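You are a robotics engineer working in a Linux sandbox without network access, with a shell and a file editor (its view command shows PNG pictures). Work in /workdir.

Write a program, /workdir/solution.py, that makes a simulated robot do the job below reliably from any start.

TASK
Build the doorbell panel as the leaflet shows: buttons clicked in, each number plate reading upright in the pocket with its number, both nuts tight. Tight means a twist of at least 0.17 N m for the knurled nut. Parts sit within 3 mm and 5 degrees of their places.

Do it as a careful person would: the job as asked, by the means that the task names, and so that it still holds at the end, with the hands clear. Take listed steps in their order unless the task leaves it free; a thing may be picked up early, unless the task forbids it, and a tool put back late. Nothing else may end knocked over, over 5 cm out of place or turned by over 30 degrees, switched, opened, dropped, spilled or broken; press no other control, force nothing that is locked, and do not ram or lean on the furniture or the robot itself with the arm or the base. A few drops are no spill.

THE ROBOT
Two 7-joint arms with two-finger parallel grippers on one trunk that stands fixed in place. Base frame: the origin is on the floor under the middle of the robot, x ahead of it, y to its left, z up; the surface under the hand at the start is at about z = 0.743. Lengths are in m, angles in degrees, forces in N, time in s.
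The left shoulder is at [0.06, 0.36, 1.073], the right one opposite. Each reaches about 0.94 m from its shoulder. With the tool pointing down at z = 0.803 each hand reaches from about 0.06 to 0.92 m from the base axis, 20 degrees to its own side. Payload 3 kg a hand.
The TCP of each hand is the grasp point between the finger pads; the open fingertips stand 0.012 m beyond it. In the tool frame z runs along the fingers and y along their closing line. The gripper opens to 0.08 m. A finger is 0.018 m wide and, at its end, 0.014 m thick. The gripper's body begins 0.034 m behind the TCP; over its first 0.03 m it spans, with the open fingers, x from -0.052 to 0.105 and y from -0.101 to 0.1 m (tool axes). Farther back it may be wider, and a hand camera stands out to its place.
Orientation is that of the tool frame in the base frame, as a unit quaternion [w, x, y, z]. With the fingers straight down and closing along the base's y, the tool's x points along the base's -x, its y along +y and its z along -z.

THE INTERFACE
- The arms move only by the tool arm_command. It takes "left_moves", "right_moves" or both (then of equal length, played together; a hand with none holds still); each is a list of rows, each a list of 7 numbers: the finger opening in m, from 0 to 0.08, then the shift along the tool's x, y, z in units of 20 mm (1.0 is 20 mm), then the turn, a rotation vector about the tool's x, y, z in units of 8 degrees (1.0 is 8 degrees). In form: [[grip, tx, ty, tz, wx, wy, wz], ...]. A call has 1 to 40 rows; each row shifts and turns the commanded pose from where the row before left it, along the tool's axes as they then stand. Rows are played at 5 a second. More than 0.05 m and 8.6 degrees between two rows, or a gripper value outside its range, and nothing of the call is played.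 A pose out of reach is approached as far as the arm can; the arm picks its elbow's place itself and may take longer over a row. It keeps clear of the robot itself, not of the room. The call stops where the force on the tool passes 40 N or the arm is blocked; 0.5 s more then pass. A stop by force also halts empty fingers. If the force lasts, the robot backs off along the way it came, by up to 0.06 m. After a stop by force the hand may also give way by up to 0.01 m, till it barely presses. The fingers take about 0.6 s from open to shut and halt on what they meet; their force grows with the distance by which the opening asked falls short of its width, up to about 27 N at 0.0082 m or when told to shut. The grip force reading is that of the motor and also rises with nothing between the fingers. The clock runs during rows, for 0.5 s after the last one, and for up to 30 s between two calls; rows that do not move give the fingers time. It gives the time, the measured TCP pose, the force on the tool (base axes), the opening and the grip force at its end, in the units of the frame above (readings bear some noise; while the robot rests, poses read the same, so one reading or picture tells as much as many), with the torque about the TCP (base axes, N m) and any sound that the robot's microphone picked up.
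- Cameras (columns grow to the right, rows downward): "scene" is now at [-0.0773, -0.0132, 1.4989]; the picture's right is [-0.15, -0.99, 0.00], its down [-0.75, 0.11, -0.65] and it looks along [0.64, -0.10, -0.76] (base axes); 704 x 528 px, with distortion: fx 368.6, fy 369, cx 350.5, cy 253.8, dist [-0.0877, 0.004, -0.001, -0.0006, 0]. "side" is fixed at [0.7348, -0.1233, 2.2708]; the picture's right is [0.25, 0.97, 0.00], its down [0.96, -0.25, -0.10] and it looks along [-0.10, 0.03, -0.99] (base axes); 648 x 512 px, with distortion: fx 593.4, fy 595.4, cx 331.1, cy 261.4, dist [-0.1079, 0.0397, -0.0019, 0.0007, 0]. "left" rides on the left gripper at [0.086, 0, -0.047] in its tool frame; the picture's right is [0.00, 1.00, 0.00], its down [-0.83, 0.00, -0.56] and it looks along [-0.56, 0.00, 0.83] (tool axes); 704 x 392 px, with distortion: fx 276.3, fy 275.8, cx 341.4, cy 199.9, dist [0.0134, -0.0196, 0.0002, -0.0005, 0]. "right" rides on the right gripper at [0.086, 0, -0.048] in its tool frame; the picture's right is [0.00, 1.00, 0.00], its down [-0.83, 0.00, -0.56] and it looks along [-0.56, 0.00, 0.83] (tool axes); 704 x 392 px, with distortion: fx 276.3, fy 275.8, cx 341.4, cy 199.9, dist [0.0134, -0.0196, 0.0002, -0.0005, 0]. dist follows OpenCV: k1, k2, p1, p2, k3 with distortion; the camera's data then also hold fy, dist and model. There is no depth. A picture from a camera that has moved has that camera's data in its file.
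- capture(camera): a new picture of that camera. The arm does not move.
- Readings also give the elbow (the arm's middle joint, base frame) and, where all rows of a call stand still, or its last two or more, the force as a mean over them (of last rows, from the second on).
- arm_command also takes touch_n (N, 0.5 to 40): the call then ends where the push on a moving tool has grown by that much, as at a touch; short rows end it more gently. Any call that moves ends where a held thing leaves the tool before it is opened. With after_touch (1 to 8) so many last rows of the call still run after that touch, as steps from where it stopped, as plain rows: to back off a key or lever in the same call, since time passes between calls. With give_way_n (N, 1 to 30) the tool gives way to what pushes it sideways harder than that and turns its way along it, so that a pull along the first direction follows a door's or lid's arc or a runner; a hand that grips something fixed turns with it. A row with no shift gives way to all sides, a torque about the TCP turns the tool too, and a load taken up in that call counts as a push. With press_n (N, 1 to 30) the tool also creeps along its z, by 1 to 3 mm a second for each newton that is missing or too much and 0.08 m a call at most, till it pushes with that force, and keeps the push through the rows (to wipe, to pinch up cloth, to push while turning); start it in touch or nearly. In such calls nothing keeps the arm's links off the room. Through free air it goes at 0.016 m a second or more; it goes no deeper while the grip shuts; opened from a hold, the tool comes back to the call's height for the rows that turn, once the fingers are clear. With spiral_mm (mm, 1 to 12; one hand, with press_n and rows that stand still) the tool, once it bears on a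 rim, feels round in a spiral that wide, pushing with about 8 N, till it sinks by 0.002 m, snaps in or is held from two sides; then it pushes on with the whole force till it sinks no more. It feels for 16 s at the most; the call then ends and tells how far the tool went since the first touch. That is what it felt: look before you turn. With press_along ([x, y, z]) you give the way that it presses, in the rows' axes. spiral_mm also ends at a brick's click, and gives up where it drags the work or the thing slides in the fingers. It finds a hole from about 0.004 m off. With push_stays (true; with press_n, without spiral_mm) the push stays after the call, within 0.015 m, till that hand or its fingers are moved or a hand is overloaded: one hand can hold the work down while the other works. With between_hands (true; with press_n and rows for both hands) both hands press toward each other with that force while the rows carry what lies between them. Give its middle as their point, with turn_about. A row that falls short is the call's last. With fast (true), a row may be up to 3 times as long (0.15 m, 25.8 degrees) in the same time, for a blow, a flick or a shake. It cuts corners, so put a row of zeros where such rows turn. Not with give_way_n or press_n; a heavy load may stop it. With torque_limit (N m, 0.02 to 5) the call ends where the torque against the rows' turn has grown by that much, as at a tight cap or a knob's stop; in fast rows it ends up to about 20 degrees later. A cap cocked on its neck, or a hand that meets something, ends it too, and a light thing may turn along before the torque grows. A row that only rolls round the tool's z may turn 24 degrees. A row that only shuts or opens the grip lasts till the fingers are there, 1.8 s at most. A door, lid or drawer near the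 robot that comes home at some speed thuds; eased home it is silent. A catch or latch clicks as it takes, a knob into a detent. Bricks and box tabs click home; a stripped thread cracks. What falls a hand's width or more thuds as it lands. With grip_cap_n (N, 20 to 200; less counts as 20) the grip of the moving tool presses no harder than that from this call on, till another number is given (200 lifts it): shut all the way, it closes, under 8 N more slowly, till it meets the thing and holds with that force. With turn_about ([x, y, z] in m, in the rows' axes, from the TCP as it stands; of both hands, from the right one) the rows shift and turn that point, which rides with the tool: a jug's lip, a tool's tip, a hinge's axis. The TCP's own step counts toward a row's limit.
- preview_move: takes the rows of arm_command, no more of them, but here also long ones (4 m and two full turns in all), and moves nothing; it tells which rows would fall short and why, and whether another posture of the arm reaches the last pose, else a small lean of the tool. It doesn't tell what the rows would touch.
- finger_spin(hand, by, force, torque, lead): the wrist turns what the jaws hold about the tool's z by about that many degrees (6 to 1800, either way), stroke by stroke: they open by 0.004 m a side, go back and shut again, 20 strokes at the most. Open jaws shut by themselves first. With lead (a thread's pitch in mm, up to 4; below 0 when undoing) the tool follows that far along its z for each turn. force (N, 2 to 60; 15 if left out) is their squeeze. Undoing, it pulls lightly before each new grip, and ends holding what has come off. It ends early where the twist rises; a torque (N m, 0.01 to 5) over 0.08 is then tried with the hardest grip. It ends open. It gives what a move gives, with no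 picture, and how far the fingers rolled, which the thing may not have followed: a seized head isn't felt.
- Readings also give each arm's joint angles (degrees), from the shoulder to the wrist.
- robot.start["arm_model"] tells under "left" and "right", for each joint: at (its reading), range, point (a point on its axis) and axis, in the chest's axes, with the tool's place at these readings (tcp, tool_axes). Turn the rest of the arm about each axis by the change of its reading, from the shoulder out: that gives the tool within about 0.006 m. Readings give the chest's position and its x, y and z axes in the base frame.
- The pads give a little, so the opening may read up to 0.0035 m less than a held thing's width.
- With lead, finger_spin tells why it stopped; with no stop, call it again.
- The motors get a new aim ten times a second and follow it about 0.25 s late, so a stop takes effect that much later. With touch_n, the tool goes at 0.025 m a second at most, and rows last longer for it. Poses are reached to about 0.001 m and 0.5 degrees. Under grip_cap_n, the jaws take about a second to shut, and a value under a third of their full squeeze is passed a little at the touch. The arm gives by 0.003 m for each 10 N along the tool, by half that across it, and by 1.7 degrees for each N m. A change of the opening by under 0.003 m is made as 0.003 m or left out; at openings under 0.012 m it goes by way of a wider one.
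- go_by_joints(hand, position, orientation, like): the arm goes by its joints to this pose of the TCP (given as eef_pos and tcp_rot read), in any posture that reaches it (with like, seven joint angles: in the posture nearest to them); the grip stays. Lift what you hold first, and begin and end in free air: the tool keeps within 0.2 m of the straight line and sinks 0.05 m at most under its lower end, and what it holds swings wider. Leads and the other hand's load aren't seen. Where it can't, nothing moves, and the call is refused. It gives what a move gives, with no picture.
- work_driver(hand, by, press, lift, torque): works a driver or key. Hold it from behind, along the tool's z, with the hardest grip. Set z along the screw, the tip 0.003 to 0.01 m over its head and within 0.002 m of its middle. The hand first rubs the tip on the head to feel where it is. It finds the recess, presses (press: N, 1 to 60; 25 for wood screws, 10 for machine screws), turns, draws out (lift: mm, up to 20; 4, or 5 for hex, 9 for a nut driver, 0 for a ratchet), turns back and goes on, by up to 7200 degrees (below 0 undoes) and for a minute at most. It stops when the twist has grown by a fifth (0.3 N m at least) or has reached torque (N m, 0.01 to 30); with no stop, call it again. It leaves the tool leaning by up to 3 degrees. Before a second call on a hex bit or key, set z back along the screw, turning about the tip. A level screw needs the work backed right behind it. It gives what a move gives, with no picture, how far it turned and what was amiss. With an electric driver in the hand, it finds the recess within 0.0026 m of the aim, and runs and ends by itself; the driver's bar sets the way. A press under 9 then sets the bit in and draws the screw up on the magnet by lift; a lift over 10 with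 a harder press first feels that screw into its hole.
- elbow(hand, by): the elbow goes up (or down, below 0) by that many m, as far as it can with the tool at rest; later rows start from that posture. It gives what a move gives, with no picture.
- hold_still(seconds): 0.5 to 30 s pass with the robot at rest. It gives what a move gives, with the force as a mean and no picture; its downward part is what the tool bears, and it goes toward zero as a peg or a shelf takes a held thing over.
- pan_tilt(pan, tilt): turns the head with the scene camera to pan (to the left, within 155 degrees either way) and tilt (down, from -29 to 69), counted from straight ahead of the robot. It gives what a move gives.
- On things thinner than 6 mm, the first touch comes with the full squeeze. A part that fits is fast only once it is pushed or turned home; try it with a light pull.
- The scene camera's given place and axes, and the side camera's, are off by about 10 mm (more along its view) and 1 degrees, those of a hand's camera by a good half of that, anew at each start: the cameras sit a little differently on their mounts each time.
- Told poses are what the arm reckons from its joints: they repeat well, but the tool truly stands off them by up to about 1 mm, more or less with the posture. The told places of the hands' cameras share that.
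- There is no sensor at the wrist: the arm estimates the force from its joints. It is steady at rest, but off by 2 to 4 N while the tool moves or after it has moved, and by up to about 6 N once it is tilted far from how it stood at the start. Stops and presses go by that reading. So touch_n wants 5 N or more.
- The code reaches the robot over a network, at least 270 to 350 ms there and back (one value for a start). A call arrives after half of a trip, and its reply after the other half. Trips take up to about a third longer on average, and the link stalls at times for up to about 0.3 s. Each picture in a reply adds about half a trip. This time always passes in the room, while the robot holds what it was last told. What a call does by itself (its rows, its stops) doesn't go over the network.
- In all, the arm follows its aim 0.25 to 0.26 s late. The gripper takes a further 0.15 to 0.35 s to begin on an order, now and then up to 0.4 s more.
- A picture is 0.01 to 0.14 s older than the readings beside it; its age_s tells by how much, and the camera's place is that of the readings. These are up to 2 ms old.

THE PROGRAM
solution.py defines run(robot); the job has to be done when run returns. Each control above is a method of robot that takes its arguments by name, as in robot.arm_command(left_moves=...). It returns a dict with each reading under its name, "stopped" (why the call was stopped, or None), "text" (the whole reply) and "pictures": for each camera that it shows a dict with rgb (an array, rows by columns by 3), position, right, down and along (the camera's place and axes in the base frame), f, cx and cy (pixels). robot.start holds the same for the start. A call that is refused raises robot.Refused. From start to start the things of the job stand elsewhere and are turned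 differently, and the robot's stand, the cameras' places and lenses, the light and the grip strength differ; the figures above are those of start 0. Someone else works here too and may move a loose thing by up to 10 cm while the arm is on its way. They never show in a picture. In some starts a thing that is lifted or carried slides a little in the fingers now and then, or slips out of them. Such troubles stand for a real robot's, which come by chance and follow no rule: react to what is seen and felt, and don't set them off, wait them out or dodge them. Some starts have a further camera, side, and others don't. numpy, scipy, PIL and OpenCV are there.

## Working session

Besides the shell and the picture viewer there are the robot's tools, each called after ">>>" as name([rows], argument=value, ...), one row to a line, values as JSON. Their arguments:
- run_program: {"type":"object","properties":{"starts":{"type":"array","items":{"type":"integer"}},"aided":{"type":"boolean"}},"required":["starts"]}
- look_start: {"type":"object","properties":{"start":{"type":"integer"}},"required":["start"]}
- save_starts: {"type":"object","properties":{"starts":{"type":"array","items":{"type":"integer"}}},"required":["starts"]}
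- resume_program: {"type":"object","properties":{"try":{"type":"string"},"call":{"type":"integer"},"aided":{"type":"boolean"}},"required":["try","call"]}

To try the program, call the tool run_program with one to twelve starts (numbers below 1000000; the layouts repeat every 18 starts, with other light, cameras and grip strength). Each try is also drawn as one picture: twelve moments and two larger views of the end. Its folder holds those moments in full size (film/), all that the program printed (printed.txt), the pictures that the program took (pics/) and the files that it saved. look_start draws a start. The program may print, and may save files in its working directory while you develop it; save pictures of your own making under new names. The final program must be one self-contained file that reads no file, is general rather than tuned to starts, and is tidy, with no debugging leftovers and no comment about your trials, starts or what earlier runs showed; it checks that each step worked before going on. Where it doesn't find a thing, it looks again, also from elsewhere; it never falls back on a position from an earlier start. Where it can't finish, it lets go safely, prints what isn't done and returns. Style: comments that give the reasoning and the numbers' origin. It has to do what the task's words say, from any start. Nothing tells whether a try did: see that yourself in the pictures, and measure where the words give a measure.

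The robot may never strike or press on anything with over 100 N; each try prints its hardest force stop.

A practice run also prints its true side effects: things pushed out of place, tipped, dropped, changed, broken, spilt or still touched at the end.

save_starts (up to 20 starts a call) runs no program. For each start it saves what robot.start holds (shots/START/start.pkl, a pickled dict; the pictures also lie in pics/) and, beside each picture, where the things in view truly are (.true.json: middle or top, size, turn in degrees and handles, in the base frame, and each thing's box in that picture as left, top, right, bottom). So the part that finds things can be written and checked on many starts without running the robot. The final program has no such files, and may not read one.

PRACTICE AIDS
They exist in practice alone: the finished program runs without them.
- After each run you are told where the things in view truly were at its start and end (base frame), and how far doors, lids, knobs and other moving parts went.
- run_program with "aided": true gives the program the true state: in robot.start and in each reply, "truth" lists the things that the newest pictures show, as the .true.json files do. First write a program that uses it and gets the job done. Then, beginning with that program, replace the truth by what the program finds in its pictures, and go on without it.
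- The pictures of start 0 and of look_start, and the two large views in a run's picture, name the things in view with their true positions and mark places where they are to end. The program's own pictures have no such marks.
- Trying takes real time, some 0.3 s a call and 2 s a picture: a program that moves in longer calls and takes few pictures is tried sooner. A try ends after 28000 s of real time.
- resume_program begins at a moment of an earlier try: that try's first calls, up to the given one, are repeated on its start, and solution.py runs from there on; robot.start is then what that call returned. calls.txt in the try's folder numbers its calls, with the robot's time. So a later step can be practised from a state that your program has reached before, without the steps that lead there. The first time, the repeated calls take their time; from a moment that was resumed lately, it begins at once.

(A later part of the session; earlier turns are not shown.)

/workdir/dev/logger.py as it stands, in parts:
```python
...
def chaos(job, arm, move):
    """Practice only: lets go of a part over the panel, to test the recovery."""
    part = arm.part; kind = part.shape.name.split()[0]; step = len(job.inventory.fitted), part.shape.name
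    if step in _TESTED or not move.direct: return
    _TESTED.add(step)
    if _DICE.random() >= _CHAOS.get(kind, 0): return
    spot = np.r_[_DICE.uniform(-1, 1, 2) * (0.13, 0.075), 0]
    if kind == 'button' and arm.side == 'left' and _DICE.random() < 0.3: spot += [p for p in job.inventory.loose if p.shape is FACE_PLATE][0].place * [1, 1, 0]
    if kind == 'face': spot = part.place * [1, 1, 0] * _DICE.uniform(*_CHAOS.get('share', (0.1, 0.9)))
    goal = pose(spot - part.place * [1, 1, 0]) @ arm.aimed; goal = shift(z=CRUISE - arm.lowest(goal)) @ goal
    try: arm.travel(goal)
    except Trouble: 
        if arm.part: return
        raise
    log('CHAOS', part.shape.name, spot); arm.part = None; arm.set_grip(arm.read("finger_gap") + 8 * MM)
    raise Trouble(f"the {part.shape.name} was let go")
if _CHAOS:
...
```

```bash
cd /workdir && mv tmp/chaos.json tmp/chaos_off.json; python3 dev/report.py 035 | sed -E 's/spin[0-9]+ //g; s/ was let go/ LG/g; s/P\([^)]*\)//g; s/slip-?[0-9.]+//g' | cut -c1-700; grep -c "meet the other" runs/035*/trace.txt
```

```text
035_start67 snaps 8  |-1 NOWAY here 0.017 there 0.018@56 |2 CHAOS button [0.0355 0.0113 @150 !button LG@151 |3 F40@197 |6 !button slipped out of fingers@248 |7 !button has been moved@281 |8 !button slipped out of fingers@347 |9  |11 CHAOS plate 3 [ 0.0656 -0.00@440 !plate 3 LG@441 |17   |18 TW+15 ST+30 |19 CHAOS nut [0.0652 0.0153 0. @714 !nut LG@715 !nut isn't where it was@731 !nut isn't where it was@755 TW+1 ST+16
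035_start230 snaps 8  |2 CHAOS button [-0.2278 -0.075@142 !button LG@143 |9  |12 CHAOS plate 4 [ 0.0693 -0.00@421 !plate 4 LG@422  |14  |15 CHAOS plate 7 [ 0.0913 -0.06@544 !plate 7 LG@545 |16  |17    |18 CHAOS nut [0.0594 0.0683 0. @654 !nut LG@655 !there is no way to grasp nut@669 !there is no way to grasp nut@677 TW+6 ST+21 |19 !there is no way to grasp nut@766 !nut isn't where it was@774 !there is no way to grasp nut@788 !there is no way to grasp nut@796 !there is no way to grasp nut@804 !there is no way to grasp nut@812 !nut isn't where it was@820 !nut isn't where it was@838 !nut isn't where it was@904 CHAOS gave up the nut isn't @904
035_start232 snaps 8  |2 CHAOS button [0.0783 0.0101 @187 !button LG@188 |9  CHAOS plate 1 [-0.0723 -0.06@469 !plate 1 LG@470 |10  |12 CHAOS pop@557 |17  CHAOS face plate [-0.042  -0@755 !face plate LG@756  |18 CHAOS nut [-0.0993 -0.0601  @853 !nut LG@854 TW+10 ST+18 |19 TW+72 ST+87
035_start233 snaps 8  |0 CHAOS speaker [ 0.0757 -0.01@90 !speaker LG@91 |2 CHAOS button [-0.4268 -0.156@210 !button LG@211 |5 CHAOS button [-0.3009 -0.092@289 !button LG@290 |8 CHAOS button [ 0.0309 -0.001@434 !button LG@435 |9  |11 CHAOS plate 3 [-0.1261  0.03@561 !plate 3 LG@562 |15  |16 CHAOS plate 8 [-0.0268 -0.03@716 !plate 8 LG@717 !plate 8 has been moved@736 |17   |18 TW+35 ST+83 |19 CHAOS nut [-0.0912 -0.0562  @900 !nut LG@901 TW+5 ST+51
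035_start236 snaps 8  |3 CHAOS button [0.0217 0.0314 @146 !button LG@147 |5 CHAOS button [ 0.1091 -0.009@207 !button LG@208 |6 CHAOS button [-0.3348 -0.083@247 !button LG@248 |9  |10 CHAOS plate 2 [-0.1145  0.04@410 !plate 2 LG@411 |12 CHAOS plate 4 [ 0.1219 -0.03@534 !plate 4 LG@535 |17   |18 CHAOS nut [ 0.0967 -0.045   @710 !nut LG@711 TW+10 ST+17 |19 TW+25 ST+40
035_start238 snaps 8  |9  CHAOS plate 1 [0.0036 0.0403@300 !plate 1 LG@301 REFUSED go_by_joints it foun@370 |11 CHAOS plate 3 [-0.0462 -0.02@427 !plate 3 LG@428 |12 !plate 4 slipped out of fingers@512 |13 !plate 5 slipped out of fingers@565 |15 CHAOS plate 7 [ 0.0219 -0.04@652 !plate 7 LG@653 |16 CHAOS plate 8 [-0.1133  0.04@718 !plate 8 LG@719 |17   |18 CHAOS nut [0.0778 0.0375 0. @883 !nut LG@884 TW+20 ST+75 |19 !nut isn't where it was@948 CHAOS nut [ 0.0589 -0.0179  @1025 !nut LG@1026 !nut isn't where it was@1051 TW+18 ST+34
035_start240 snaps 8  |4 CHAOS button [-0.3037 -0.094@216 !button LG@217 |9  CHAOS plate 1 [-0.1272 -0.03@435 !plate 1 LG@436 |10 CHAOS plate 2 [0.0943 0.0051@493 !plate 2 LG@494 |12 F40@554 |13 CHAOS plate 5 [-0.0721 -0.01@583 !plate 5 LG@584  |17   |18 TW+78 ST+93 |19 CHAOS nut [-0.0222 -0.0496  @787 !nut LG@788 TW+12 ST+60
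035_start241 snaps 8  |0 CHAOS speaker [ 0.1249 -0.02@89 !speaker LG@90 !speaker isn't where it was@115 |1 CHAOS button [-0.0463  0.048@213 !button LG@214 |3  |5 F40@326 |6 CHAOS button [0.0111 0.0052 @337 !button LG@338 |9  |12 CHAOS pop@464 |15  |16  sp1.5>0.0 |17   |18 CHAOS nut [-0.1203  0.0047  @671 !nut LG@672 TW+47 ST+70 |19 CHAOS nut [-0.1224  0.0234  @773 !nut LG@774 !nut slipped out of fingers@795 !nut has been moved@811 TW+15 ST+30
035_start242 snaps 8  |0  |4 CHAOS button [-0.0571  0.065@228 !button LG@229 !button slipped out of fingers@250 !fingers met something on their way to button@268 !fingers didn't close on button@282 |6 CHAOS button [-0.1164  0.015@376 !button LG@377  |9  CHAOS plate 1 [0.0139 0.006 @514 !plate 1 LG@515 |11 CHAOS plate 3 [ 0.1208 -0.00@574 !plate 3 LG@575 |17   |18 !nut slipped out of fingers@831 CHAOS nut [-0.0928 -0.0048  @862 !nut LG@863 TW+19 ST+34 |19 CHAOS nut [-0.0847  0.0253  @994 !nut LG@995 TW+1 ST+8
035_start245 snaps 8  |0 CHAOS speaker [0.0681 0.0403@89 !speaker LG@90 !speaker isn't where it was@101 |5 !button has been moved@279 !button isn't where it was@284 |8 CHAOS button [-0.065  -0.005@405 !button LG@406 |9  CHAOS plate 1 [-0.0914  0.03@464 !plate 1 LG@465 |10 CHAOS plate 2 [-0.0389  0.06@504 !plate 2 LG@505 !there is no way to grasp plate 2@521 !there is no way to grasp plate 2@529 !there is no way to grasp plate 2@537 !there is no way to grasp plate 2@545 !there is no way to grasp plate 2@553 !there is no way to grasp plate 2@561 !there is no way to grasp plate 2@569 !there is no way to grasp plate 2@577 CHAOS gave up there is no wa@577 |13 NOWAY here 0.023 there 0.004@617 NOWA
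runs/035_start230/trace.txt:0
runs/035_start232/trace.txt:0
runs/035_start233/trace.txt:0
runs/035_start236/trace.txt:0
runs/035_start238/trace.txt:0
runs/035_start240/trace.txt:0
runs/035_start241/trace.txt:0
runs/035_start242/trace.txt:0
runs/035_start245/trace.txt:0
runs/035_start67/trace.txt:0
```

```bash
cd /workdir && ls && wc -l src/*.py && ls tmp | head -50 && ls runs 2>/dev/null | tail -30
```

```text
dev
pics
runs
shots
solution.py
src
start0
tmp
   167 src/10_geometry.py
   237 src/20_view.py
    76 src/22_colour.py
    62 src/25_calibration.py
   156 src/30_shapes.py
    36 src/32_fit.py
   223 src/34_find.py
   109 src/36_bench.py
   171 src/40_arm.py
   358 src/45_motion.py
   200 src/50_plan.py
   524 src/60_job.py
  2319 total
S.pkl
a.png
a.py
a0.png
a1.png
b.png
ba.pkl
ba_lin.pkl
cal.pkl
chaos_off.json
dark.py
dark2.py
e.py
find.txt
find_after.txt
find_before.txt
fp.py
guard.py
h1.py
h2.py
h3.py
labels.pkl
layouts.pkl
m0.txt
m1.txt
mc_a.txt
mc_b.txt
mem.txt
monte400.txt
monte_dbg.py
nutplot.py
nutviews.pkl
nutviews2.pkl
o0.txt
o3011.txt
o3063.txt
p1.txt
p2.txt
q.py
resume.txt
ring.py
ring2.py
scene0.png
scene1.png
scene2.png
side0.png
side1.png
side2.png
src_before_guard
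src_before_rewrite
033_start218
033_start219
033_start220
033_start221
033_start222
033_start223
033_start224
033_start225
034_start208
034_start220
034_start226
034_start227
034_start228
034_start229
034_start231
034_start234
034_start235
034_start237
034_start239
034_start243
035_start230
035_start232
035_start233
035_start236
035_start238
035_start240
035_start241
035_start242
035_start245
035_start67
```

```bash
cd /workdir && cat src/60_job.py
```

```text
# ======================================================================================
# The job
# ======================================================================================

def seat_at(shape, place, floor=FLOOR):
    return pose([*place, floor + shape.height / 2])


FACE_TOP = 2.5 * MM
# In the leaflet's order: the kind of part, and its pose once it is fitted.
STEPS = ([(SPEAKER, seat_at(SPEAKER, SPEAKER_WELL))]
         + [(BUTTON, seat_at(BUTTON, socket)) for socket in SOCKETS]
         + [(plate, seat_at(plate, pocket)) for plate, pocket in zip(PLATES, POCKETS)]
         + [(FACE_PLATE, seat_at(FACE_PLATE, (0, 0), 0))]
         + [(NUT, seat_at(NUT, stud, FACE_TOP)) for stud in STUDS])

# The looks at the panel: target, distance, yaw, pitch, roll. All five vary, so that an error
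# in the camera's mount can't pass for one in the panel's place.
AMID_DIGITS = 25 * MM * X
PANEL_LOOKS = [(AMID_DIGITS, 0.24, 0, 20, 0), (AMID_DIGITS, 0.17, 0, 15, 0)]
CALIBRATION_LOOKS = PANEL_LOOKS + [
    (AMID_DIGITS, 0.17, -45, 5, 20), (AMID_DIGITS, 0.14, -90, 10, 0), (AMID_DIGITS, 0.20, -90, 35, 0),
    (AMID_DIGITS, 0.17, 0, 40, -20), (AMID_DIGITS, 0.17, 45, 5, -20), (AMID_DIGITS, 0.14, 90, 10, 0),
    (AMID_DIGITS, 0.20, 90, 35, 0), (-0.16 * X, 0.20, 0, 15, 0), (AMID_DIGITS, 0.13, 0, 10, 0),
    (0.20 * X, 0.20, 0, 15, 0)]
# For an arm that stands far off: with the camera on the hand's far side, it still looks down.
FAR_LOOKS = [(AMID_DIGITS, distance, side * yaw, pitch, 0) for side in (1, -1)
             for distance, yaw, pitch in ((0.15, 120, 20), (0.2, 140, 30), (0.17, 170, 40))]
SURVEY = np.array([(side * x, way * y + 0.02, MAT_Z) for side in (1, -1)
                   for x, way in ((0.25, 1), (0.45, -1)) for y in (-0.15, 0, 0.15)])
FEEL_SPEED = 0.012  # m/s: the arm stops 0.25 s late, which then adds under 10 N
CLICK_FORCES = 15, 24, 32  # push fits take 5 to about 25 N
CLICK_TRAVEL = 1.7 * MM  # a button rests this far from its seat till it clicks
THREAD_START = 7 * MM  # a nut slides down its stud till it is this far from its seat
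TIGHT = 0.17 + 0.10  # N m: what is asked, and what the torque reading is off by
CLOCKWISE = [0, 0, 0, 0, 0, 0.5]  # a row of 4 degrees


def jiggle():
    """Rows that go twice round the 1.2 mm of play on the studs, with some yaw, and end where they began."""
    phase = np.linspace(0, 4 * np.pi, 17)
    way = np.c_[np.cos(phase), np.sin(phase), np.zeros((17, 3)), np.sin(1.5 * phase)] * np.sin(phase / 4)[:, None]
    return np.diff(way * np.repeat([2.2 / 20, 0.7 / 8], 3), axis=0)


class Job:
    def __init__(self, robot):
        self.robot, self.room = robot, Room()
        self.inventory = Inventory(self.room)
        self.arms = []  # those that are calibrated
        self.troubles = 0  # in the present step
        self.pusher = None  # the arm that may have shifted the panel since it was last measured

    # ---- Getting to know the bench ----

    def find_panel(self):
        """The panel's rough pose in the base frame."""
        ahead = shift(0.45, 0, PANEL_HEIGHT_GUESS) @ turn(Z, -90)
        pictures = self.robot.start["pictures"]
        for pan in (0, 35, -35, None):
            score, panel = max((match_panel(View(picture), ahead, 0.95, np.arange(-90, 91, 6), 5 * MM)
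                                for picture in pictures.values()), key=lambda match: match[0])
            log('panel', score) #dev
            if score > 0.47:
                return panel
            if pan is not None:
                self.robot.pan_tilt(pan=pan, tilt=50)
                pictures = self.robot.capture(camera="scene")["pictures"]
        raise Trouble("the back panel is nowhere to be seen")

    def calibrate(self, arm):
        """Tells whether the arm got enough looks at the panel to work with."""
        if any(arm.viewpoint(*look) is None for look in PANEL_LOOKS):
            return False
        for number, look in enumerate(CALIBRATION_LOOKS + FAR_LOOKS):
            if number >= len(CALIBRATION_LOOKS) and len(arm.calibration.sightings) >= 8:
                break
            view = self.look_at(arm, *look)
            if view and arm.calibration.add(view):
                self.room.margin = 15 * MM
        log('calibrated', arm.side, len(arm.calibration.sightings), arm.calibration.values * 1000) #dev
        return len(arm.calibration.sightings) >= 5

    def set_up(self):
        panel = self.find_panel()
        arms = sorted((Arm(self.robot, side, self.room, panel) for side in ("left", "right")),
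                      key=lambda arm: length(arm.shoulder))
        arms[0].other, arms[1].other = arms[1], arms[0]
        for arm in arms:
            arm.draw_in()
        for arm in arms:
            arm.calibration = Calibration(arms[0].panel)
            for each in arms:
                each.choose_rest()
            arm.ready = self.calibrate(arm)
            if arm.ready:
                self.arms.append(arm)
                if self.room.leaflet is None:
                    views = [self.look_at(arm, (x, 0.17, 0), 0.3, 0, -10) for x in (-0.08, 0.08)]
                    self.room.leaflet = find_leaflet(views) if all(views) else None
                    log('leaflet', self.room.leaflet is not None and self.room.leaflet[:2, [3, 0]].T.ravel()) #dev
            arm.calibration.sightings = []
        if not self.arms:
            raise Trouble("neither arm gets a good look at the panel")
        self.inventory.search(self.survey(SURVEY if self.arms[-1].side == "right" else np.roll(SURVEY, 6, 0)), BENCH)

    @staticmethod
    def look_at(arm, target, *how):
        """A picture of the target, or None if the arm can't get a view of it."""
        goal = arm.viewpoint(target, *how)
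        if goal is None:
            return None
        arm.grip = OPEN
        try:
            arm.travel(goal)
        except Trouble as trouble:
            log('look_at', trouble) #dev
            return None
        return arm.look()

    def nearest_first(self, place):
        return sorted(self.arms, key=lambda arm: length(arm.shoulder - place))

    def survey(self, targets, yaw=0):
        views = []
        for target in targets:
            arm = self.nearest_first(target)[0]
            views.append(self.look_at(arm, target, 0.25, yaw, 20))
        return list(filter(None, views))

    def hunt(self, shape, near, rounds):
        """Looks for lost parts: around a place first, then everywhere, then from other sides."""
        x, y = grid(np.arange(-0.45, 0.46, 0.18), [-0.14, 0.01, 0.16])
        targets = np.c_[x, y, 0 * x + MAT_Z]
        groups = np.split(targets[np.argsort(length(targets - near))], 6)
        lost = Part(shape, np.eye(4))
        for yaw, group in itertools.islice(itertools.product((0, 50, -50), groups), rounds):
            if self.inventory.missing(shape):
                views = self.survey(group, yaw)
                keep('hunt', Part(shape, pose(near)), views) #dev
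                self.inventory.search(views, [group.min(0)[:2] - 0.15, group.max(0)[:2] + 0.15])
            if (self.inventory.missing(shape) and shape in BLEND_IN and group is groups[1]
                    and lost not in self.inventory.loose and self.spot_on_panel(self.arms[0], lost)):
                self.inventory.loose.append(lost)

    def spot_on_panel(self, arm, part):
        """Looks at the panel from all round for a part that blends in there. Tells whether it was found."""
        views = list(filter(None, [self.look_at(arm, *look) for look in CALIBRATION_LOOKS[:10]]))
        surface = functools.partial(self.inventory.surface, skip=part)
        frame = locate_on_panel(part.shape, views, surface) if views else None
        if frame is not None:
            part.frame = frame
        keep('ring', part, views) #dev
        return frame is not None

    def track_panel(self, arm):
        """Measures the panel anew by its outline, or by that of the face plate on it."""
        views = list(filter(None, [self.look_at(arm, *look) for look in PANEL_LOOKS]))
        cover = shift(z=FACE_TOP * any(part.shape is FACE_PLATE for part in self.inventory.fitted))
        if views:
            frame = refine(BACK_PANEL, cover @ self.inventory.panel, views, LEVEL, (8, 4, 2.5, 1.5))
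            self.inventory.move_panel(shift(z=-frame[2, 3]) @ frame)
            log('PANEL', difference(np.eye(4), frame) * [1000, 1000, 1000, 57, 57, 57]); keep('panel', Part(FACE_PLATE, frame), views) #dev
        self.pusher = None

    # ---- Taking a part ----

    def inspect(self, arm, part):
        """Measures the part and its neighbours from close by; after a trouble, from another side."""
        if part.camouflaged and self.spot_on_panel(arm, part):
            return
        shape, views, surface = part.shape, [], functools.partial(self.inventory.surface, skip=part)
        distance = 0.22 if shape is FACE_PLATE else 0.15
        yaw = arm.easy_heading(part.place) + (0, 25, -25)[self.troubles % 3]
        for turned, pitch, roll in ((0, 15, -20), (0, 15, 20), (-70, -5, 0), (70, -5, 0)):
            views += filter(None, [self.look_at(arm, part.place, distance, yaw + turned, pitch, roll)])
            for view, other in itertools.product(views[-1:], self.inventory.fitted):
                view.blank(other)
            if len(views) > 1:
                part.frame = locate(shape, part.place, views, surface, 2 if len(views) < 3 else 4)
                goodness = quality(shape, part.frame, views)
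                log('inspect', shape.name, len(views), (part.place * 1000).round(1), 'tilt %.0f q %.2f' % (part.tilt, goodness), locate.fits) #dev
                if goodness < POSSIBLE_FIT / 2 or (goodness > SURE_FIT and part.tilt < 1):
                    break
        keep('inspect', part, views) #dev
        if len(views) < 2:
            raise Trouble(f"the {arm.side} arm gets no look at the {shape.name}")
        if min(quality(shape, part.frame, each) for each in (views, views[-2:])) < GOOD_FIT:
            self.inventory.loose.remove(part)
            self.inventory.refuted.append(part)
            raise Trouble(f"the {shape.name} isn't where it was")
        if shape in PLATES:
            reading = legibility(part.frame, views)
            log('legibility', reading) #dev
            part.frame = part.frame @ turn(Z, 180 * (reading < 0))
            if part.tilt < 3 and abs(reading) < 0.25 - 0.1 * self.troubles:
                raise Trouble(f"the label of {shape.name} can't be read")
        self.inventory.update_around(part, views)

    def choose_move(self, arms, part, seat):
        """The move that brings the part on, or None. Without a seat it goes to a free place."""
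        # The hand leans at the seat only where setting the part down for another grasp hasn't helped.
        all_leans = [[0], [-12, 12], [-22, 22]] if part.carries else [[0]]
        for leans, arm in itertools.product(all_leans, arms if seat is not None else []):
            # With the elbow nearly straight, a spinning hand wanders off the nut.
            if part.shape is not NUT or arm.strain(seat[:3, 3]) < 0.055 or arm is self.nearest_first(seat[:3, 3])[0]:
                move = direct_move(arm, self.inventory, part, seat, leans)
                if move:
                    return move
        return min(filter(None, (staging_move(arm, self.inventory, part) for arm in arms)),
                   key=lambda move: move.cost, default=None)

    def pick(self, part, move):
        arm, shape = move.arm, part.shape
        arm.grip = move.opening
        part.failed_grasps.append(move.grasp)  # unless the arm gets there
        arm.travel(move.grasp @ shift(z=-APPROACH), move.grasp)
        part.failed_grasps.pop()
        # Someone may have moved it meanwhile. Poor light mustn't stop the job, so the test eases.
        last, easing = [arm.look()], 0.15 * part.troubles
        edges, colours = edge_match(shape, part.frame[None], last)[0], colour_match(shape, part.frame[None], last)[0][0]
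        log('last look edge %.2f colour %.2f' % (edges, colours)); keep('last', part, last) #dev
        if edges < (0.25 if shape is FACE_PLATE else 0.4) - easing or (colours < -easing and not part.camouflaged):
            raise Trouble(f"the {shape.name} has been moved")
        for force in (TOUCH + 2, FIRM_TOUCH):
            if not arm.glide(move.grasp, touch_n=force):
                break
        log('at grasp', difference(move.grasp, arm.tool)[:3] * 1000, force) #dev
        if apart(arm.tool, move.grasp)[0] > 2.5 * MM:
            raise Trouble(f"the fingers met something on their way to the {shape.name}")
        part.held = squared(shape, inverse(arm.tool) @ part.frame)
        arm.set_grip(0)
        # The pads give by up to 3.5 mm. For a move across the mat, any hold on the part will do.
        gap, width = arm.read("finger_gap"), shape.sides[0][1] * MM
        if gap < EMPTY_GAP or ((move.direct or part.camouflaged) and not -6 * MM < gap - width < 4 * MM):
            arm.set_grip(move.opening)
            raise Trouble(f"the fingers didn't close on the {shape.name}")
        self.inventory.loose.remove(part)
        arm.part = part
        arm.rise(0.02)
        chaos(self, arm, move) #dev

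    # ---- Letting go of it ----

    @staticmethod
    def release(arm, spare):
        arm.part = None
        arm.set_grip(arm.read("finger_gap") + spare)

    def set_down(self, arm):
        part = arm.part
        goal = set_down_pose(arm, self.inventory, part, part.held)[0]
        if goal is None:
            raise Trouble(f"there is no place to set the {part.shape.name} down")
        log('set down', goal[:3, 3], 'heading %.0f tilt %.0f' % (heading(goal), angle_between((goal @ part.held)[:3, 2], Z))) #dev
        arm.travel(shift(z=0.015) @ goal, goal)
        arm.glide(goal, touch_n=TOUCH + 2)
        keep('down', part, [arm.look()], part.held) #dev
        self.release(arm, 14 * MM)
        self.inventory.loose.append(part)
        part.carries, part.failed_grasps = part.carries + 1, []
        arm.rise(0.03)

    @staticmethod
    def measure_slip(arm):
        """Finds by a picture how far the held part has slid down or tilted in the fingers."""
        part, slips, views = arm.part, np.arange(-4, 10.1, 0.5) * MM, [arm.look()]
        slip = slips[np.argmax(likeness(part.shape, shift(z=-slips) @ part.frame, views))]
        frame = shift(z=-slip) @ part.frame
        if part.shape is FACE_PLATE:
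            frame = refine(FACE_PLATE, frame, views, ANY_WAY, (8, 6, 4, 2.5, 1.5))
        log('SLIP', slip * 1000, difference(part.frame, frame) * [1000, 1000, 1000, 57, 57, 57]); keep('hover', part, views, part.held) #dev
        distance, angle = apart(part.frame, frame)
        if distance > 1.6 * MM or angle > 0.5:
            part.held = inverse(arm.tool) @ frame

    def insert(self, arm, seat):
        """Lowers the held part into its seat, feeling for the opening if it meets the rim."""
        part, shape = arm.part, arm.part.shape
        goal = seat @ inverse(part.held)
        # Heights over the seat: of the first contact, and of where its own weight takes the part.
        entry = {FACE_PLATE: STUD_TOP, NUT: STUD_TOP - FACE_TOP}.get(shape, -FLOOR)
        stop = {BUTTON: CLICK_TRAVEL, NUT: THREAD_START}.get(shape, 0)

        def tool_at(height):
            return shift(z=height) @ seat @ inverse(part.held)

        def above(height):
            return part.place[2] - seat[2, 3] > height

        def lower(force):
            arm.glide(tool_at(entry + 0.01))
            arm.glide(tool_at(stop - 3 * MM), FEEL_SPEED, touch_n=force)
            log('inserted', shape.name, 'short %.1f' % ((part.place[2] - seat[2, 3] - stop) * 1000), difference(goal, arm.tool)[:2] * 1000) #dev

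        arm.travel(tool_at(entry + 0.025), goal)
        if shape is FACE_PLATE:
            self.measure_slip(arm)
        lower(FIRM_TOUCH if shape is FACE_PLATE else TOUCH)
        if above(stop + 2.5 * MM):
            arm.glide(tool_at(entry + 0.012))
            self.measure_slip(arm)
            lower(FIRM_TOUCH)
        for width in (1.5, 3.5, 1.5, 3.5):
            if above(stop + 2.5 * MM):
                self.pusher, down = arm, (-arm.tool[2, :3]).tolist()
                if above(entry - 4 * MM):
                    arm.send(np.zeros((3, 6)), press_n=FIRM_TOUCH, press_along=down, spiral_mm=width)
                else:  # on the studs, but caught on a number plate that sits to one side of its pocket
                    arm.send(jiggle(), press_n=TOUCH + 2, press_along=down)
                    width = 0 #dev
                log('spiral', width, 'short %.1f' % ((part.place[2] - seat[2, 3] - stop) * 1000), difference(goal, arm.tool)[:2] * 1000) #dev
        if above(stop + 2.5 * MM):
            keep('stuck', part, [arm.look()], part.held) #dev
            raise Trouble(f"the {shape.name} doesn't go into its place")

    # ---- Making sure that it sits ----

    @staticmethod
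    def feel_top(arm, top, force, opening=0.0):
        """Pushes on a top with the fingertips. Returns how much higher than expected it is."""
        goal = pose(top, arm.aimed[:3, :3]) @ shift(z=-TIP)
        goal = shift(z=FINGER_HALF_WIDTH * abs(goal[2, 0])) @ goal  # leaning fingers touch with an edge
        if arm.grip != opening:
            arm.rise(goal[2, 3] + 0.01 - arm.aimed[2, 3])
            arm.set_grip(opening)
            arm.glide(shift(z=9 * MM) @ goal)
        # The arm gives by 0.3 mm for each newton.
        arm.glide(shift(z=-3 * MM - 0.35 * MM * force) @ goal, FEEL_SPEED, touch_n=force)
        log('top', force, difference(goal, arm.tool)[:3] * 1000, arm.reading.get("heard")) #dev
        return arm.tool[2, 3] - goal[2, 3]

    def press_home(self, arm, part, seat):
        """Tells whether the part's top ends at the right height."""
        shape = part.shape
        top = placed(seat, [[*shape.handle[:2], shape.height / 2]])[0]
        proud = self.feel_top(arm, top, TOUCH)
        if proud > 2 * MM:
            proud = self.feel_top(arm, top, FIRM_TOUCH)
        for force in CLICK_FORCES:
            if shape is BUTTON and -2.5 * MM < proud < 4 * MM and arm.sounds[-1:] != ["snap"]:
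                proud = self.feel_top(arm, top, force)
        if shape is BUTTON:
            return arm.sounds[-1:] == ["snap"] or -2.5 * MM < proud < MM
        return -2.5 * MM < proud < 2 * MM

    def press_buttons_again(self):
        """A pop tells that a button has been pulled out of its click, but not which one."""
        for part in self.inventory.fitted:
            arm = self.nearest_first(part.place)[0]
            poke = inverse(aim((TIP + BUTTON.height / 2) * Z))
            goal = seat_pose(arm, self.inventory, part, poke, part.frame, True) if part.shape is BUTTON else None
            if goal is not None:
                arm.grip, arm.sounds = 0.0, []
                arm.travel(shift(z=0.015) @ goal, goal)
                if not self.press_home(arm, part, part.frame):
                    print("Not done: a button may have come loose again.")
                arm.rise(0.02)

    @staticmethod
    def twist_fast(arm):
        """Turns the squeezed nut on in short steps. Tells whether it stands while the pads slip."""
        # They then ride up on its ribs, which parts the jaws by 0.8 mm. The turn has to end there:
        # on their way down the ribs' far side they would urge the nut back.
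        gaps = [arm.read("finger_gap")]
        for _ in range(8):
            arm.send([CLOCKWISE] * 2)
            gaps.append(arm.read("finger_gap"))
            if gaps[-1] - min(gaps) > 0.35 * MM:
                return True
        return False

    def tighten(self, arm, part, seat):
        """Spins the nut down its stud. Tells whether it ends on the face plate."""
        # It went on where the stud truly is, give or take the play of its hole.
        aside = (part.place - seat[:3, 3]) * [1, 1, 0]
        middle = seat[:3, 3] + aside - unit(aside) * min(length(aside) / 2, 0.5 * MM)
        stud = inverse(self.inventory.panel) @ seat
        facing = arm.easy_heading(middle) + 45  # which leaves the wrist room to turn clockwise
        proud, idle = THREAD_START, 0

        def straddle():
            arm.go(aim(middle + (TIP + 0.023) * Z, facing), aim(middle + TIP * Z, facing))
            arm.set_grip(34 * MM)
            # The fingertips have to pass over the number plates.
            arm.glide(aim(middle + (TIP + max(proud, 1.5 * MM)) * Z, facing), touch_n=FIRM_TOUCH)

        while idle < 3:
            straddle()
            stops = [arm.call("finger_spin", hand=arm.side, by=1800, lead=1.0, torque=TIGHT)]
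            arm.grip = float(arm.read("finger_gap"))
            log('spun', (arm.tool[:3, 3] - seat[:3, 3]) * 1000) #dev
            if length(arm.tool[:2, 3] - middle[:2]) > 2.5 * MM:  # it may have dragged the panel along
                self.track_panel(arm)
                middle = (self.inventory.panel @ stud)[:3, 3]
            arm.go(aim(middle + (TIP + 0.023) * Z, facing), aim(middle + TIP * Z, facing))
            # The fingers stay apart for the stud's end.
            before, proud = proud, self.feel_top(arm, middle + NUT.height / 2 * Z, TOUCH + 2, 13 * MM)
            idle += proud > before - MM
            if abs(proud) < 2 * MM:
                straddle()
                arm.set_grip(0)
                stops.append(arm.send([CLOCKWISE] * 20, torque_limit=TIGHT))
                log('TWIST', stops[-1], heading(arm.tool) - facing) #dev
                stands = self.twist_fast(arm)
                log('STANDS', stands, heading(arm.tool) - facing) #dev
                arm.set_grip(34 * MM)
                if stands and "torque" in str(stops):
                    return True
        if abs(proud) < 2 * MM:
            print("A nut is as tight as the fingers get it; the wrist didn't confirm the torque.")
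        return abs(proud) < 2 * MM

    def secure(self, arm, seat):
        """Lets go of the inserted part and brings it home. If that fails, it is taken out again."""
        part, grasp, on_panel = arm.part, arm.aimed, inverse(self.inventory.panel) @ seat
        for _ in range(3):
            self.release(arm, RELEASE)
            opening = arm.grip
            home = (self.tighten if part.shape is NUT else self.press_home)(arm, part, seat)
            arm.rise(0.02)
            if home:
                break
            self.pusher, arm.grip = arm, opening
            arm.go(shift(z=0.025) @ grasp, grasp)
            arm.glide(grasp, touch_n=FIRM_TOUCH)
            arm.set_grip(0)
            arm.part = part
            if not arm.rise(0.015, touch_n=TOUCH):  # if it is fast already, it takes 11 N to lift the panel with it
                raise Trouble(f"the {part.shape.name} doesn't sit in its place")
            arm.glide(grasp, touch_n=2 * FIRM_TOUCH)
        else:
            print(f"Not done: the {part.shape.name} is fast, but short of its seat.")
            self.release(arm, RELEASE)
            arm.rise(0.03)
        self.inventory.fitted.append(Part(part.shape, self.inventory.panel @ on_panel))

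    # ---- One step of the leaflet ----

    def bring(self, part, seat):
        """Carries the part once. Tells whether it is fitted now."""
        arms = self.nearest_first(part.place)
        if part.camouflaged:  # it is measured better on the mat
            seat = None
        planned = self.choose_move(arms, part, seat)
        arm = planned.arm if planned else arms[0]
        self.inspect(arm, part)
        move = self.choose_move([arm], part, seat)
        log('PLAN', part.shape.name, arm.side, move and ('direct' if move.direct else 'stage', round(heading(move.grasp)), round(angle_between(move.grasp[:3, 2], -Z)), round(move.opening, 4))) #dev
        if not move:
            gaps = {other: other.distance(placed(part.frame, part.shape.hull)).min()
                    for other in self.inventory.loose if other is not part}
            if seat is not None and not planned and min(gaps.values(), default=1) < 0.04:
                self.bring(min(gaps, key=lambda other: gaps[other] + 0.01 * RANDOM.random()), None)
            raise Trouble(f"there is no way to grasp the {part.shape.name}")
        self.pick(part, move)
        if move.direct:
            self.insert(arm, move.seat)
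            self.secure(arm, seat)
        else:
            self.set_down(arm)
        return move.direct

    def fit(self, shape, seat):
        def at_hand():
            return [part for part in self.inventory.loose if part.shape is shape]

        part, self.troubles = Part(shape, np.eye(4)), 0
        if shape in (PLATES[0], FACE_PLATE):  # eight parts pressed home make the panel creep by up to 1 mm
            self.pusher = self.pusher or self.arms[0]
        for _ in range(18):
            try:
                for arm in self.arms:
                    if arm.part:
                        self.set_down(arm)
                if self.pusher:
                    self.track_panel(self.pusher)
                if any("pop" in arm.sounds for arm in self.arms):
                    self.press_buttons_again()
                for arm in self.arms:
                    arm.sounds = []
                self.hunt(shape, part.place, 18 if not at_hand() else 2 if self.troubles else 0)
                if not at_hand():
                    break
                part = min(at_hand(), key=lambda part: part.troubles // 2 + length(part.place[:2] - STAGE))
                if self.bring(part, self.inventory.panel @ seat):
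                    return
            except Trouble as trouble:
                log('TROUBLE', trouble) #dev
                part.troubles, self.troubles = part.troubles + 1, self.troubles + 1
                if self.troubles > 8:
                    raise
                for arm in self.arms:
                    if not arm.part and arm.lowest(arm.tool) < CRUISE - 0.02:
                        arm.rise(0.03)
        raise Trouble(f"the {shape.name} " + ("can't be brought to its place" if at_hand() else "is nowhere to be seen"))

    def finish(self):
        """Puts down what a hand still holds, and draws both hands back."""
        for arm in self.arms:
            try:
                if arm.part:
                    arm.glide(lowered(arm.part.shape, arm.part.frame) @ inverse(arm.part.held), touch_n=FIRM_TOUCH)
                    self.release(arm, RELEASE)
                arm.park()
            except Trouble as trouble:
                print(f"The {arm.side} hand stays over the bench: {trouble}.")
                arm.rise(max(0.0, CRUISE - arm.lowest(arm.tool)), touch_n=FIRM_TOUCH)


def run(robot):
    job, done = Job(robot), 0
    try:
        resumed = resume(job) #dev
        if resumed is not None: done, job.set_up = resumed, lambda: None #dev
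        job.set_up()
        for shape, seat in STEPS[done:]:
            checkpoint(job, done) #dev
            job.fit(shape, seat)
            done += 1
    except (Trouble, robot.Refused) as trouble:
        print(f"Stopped: {trouble}. Not fitted: {', '.join(shape.name for shape, _ in STEPS[done:])}.")
    final_look(job) #dev
    job.finish()
```

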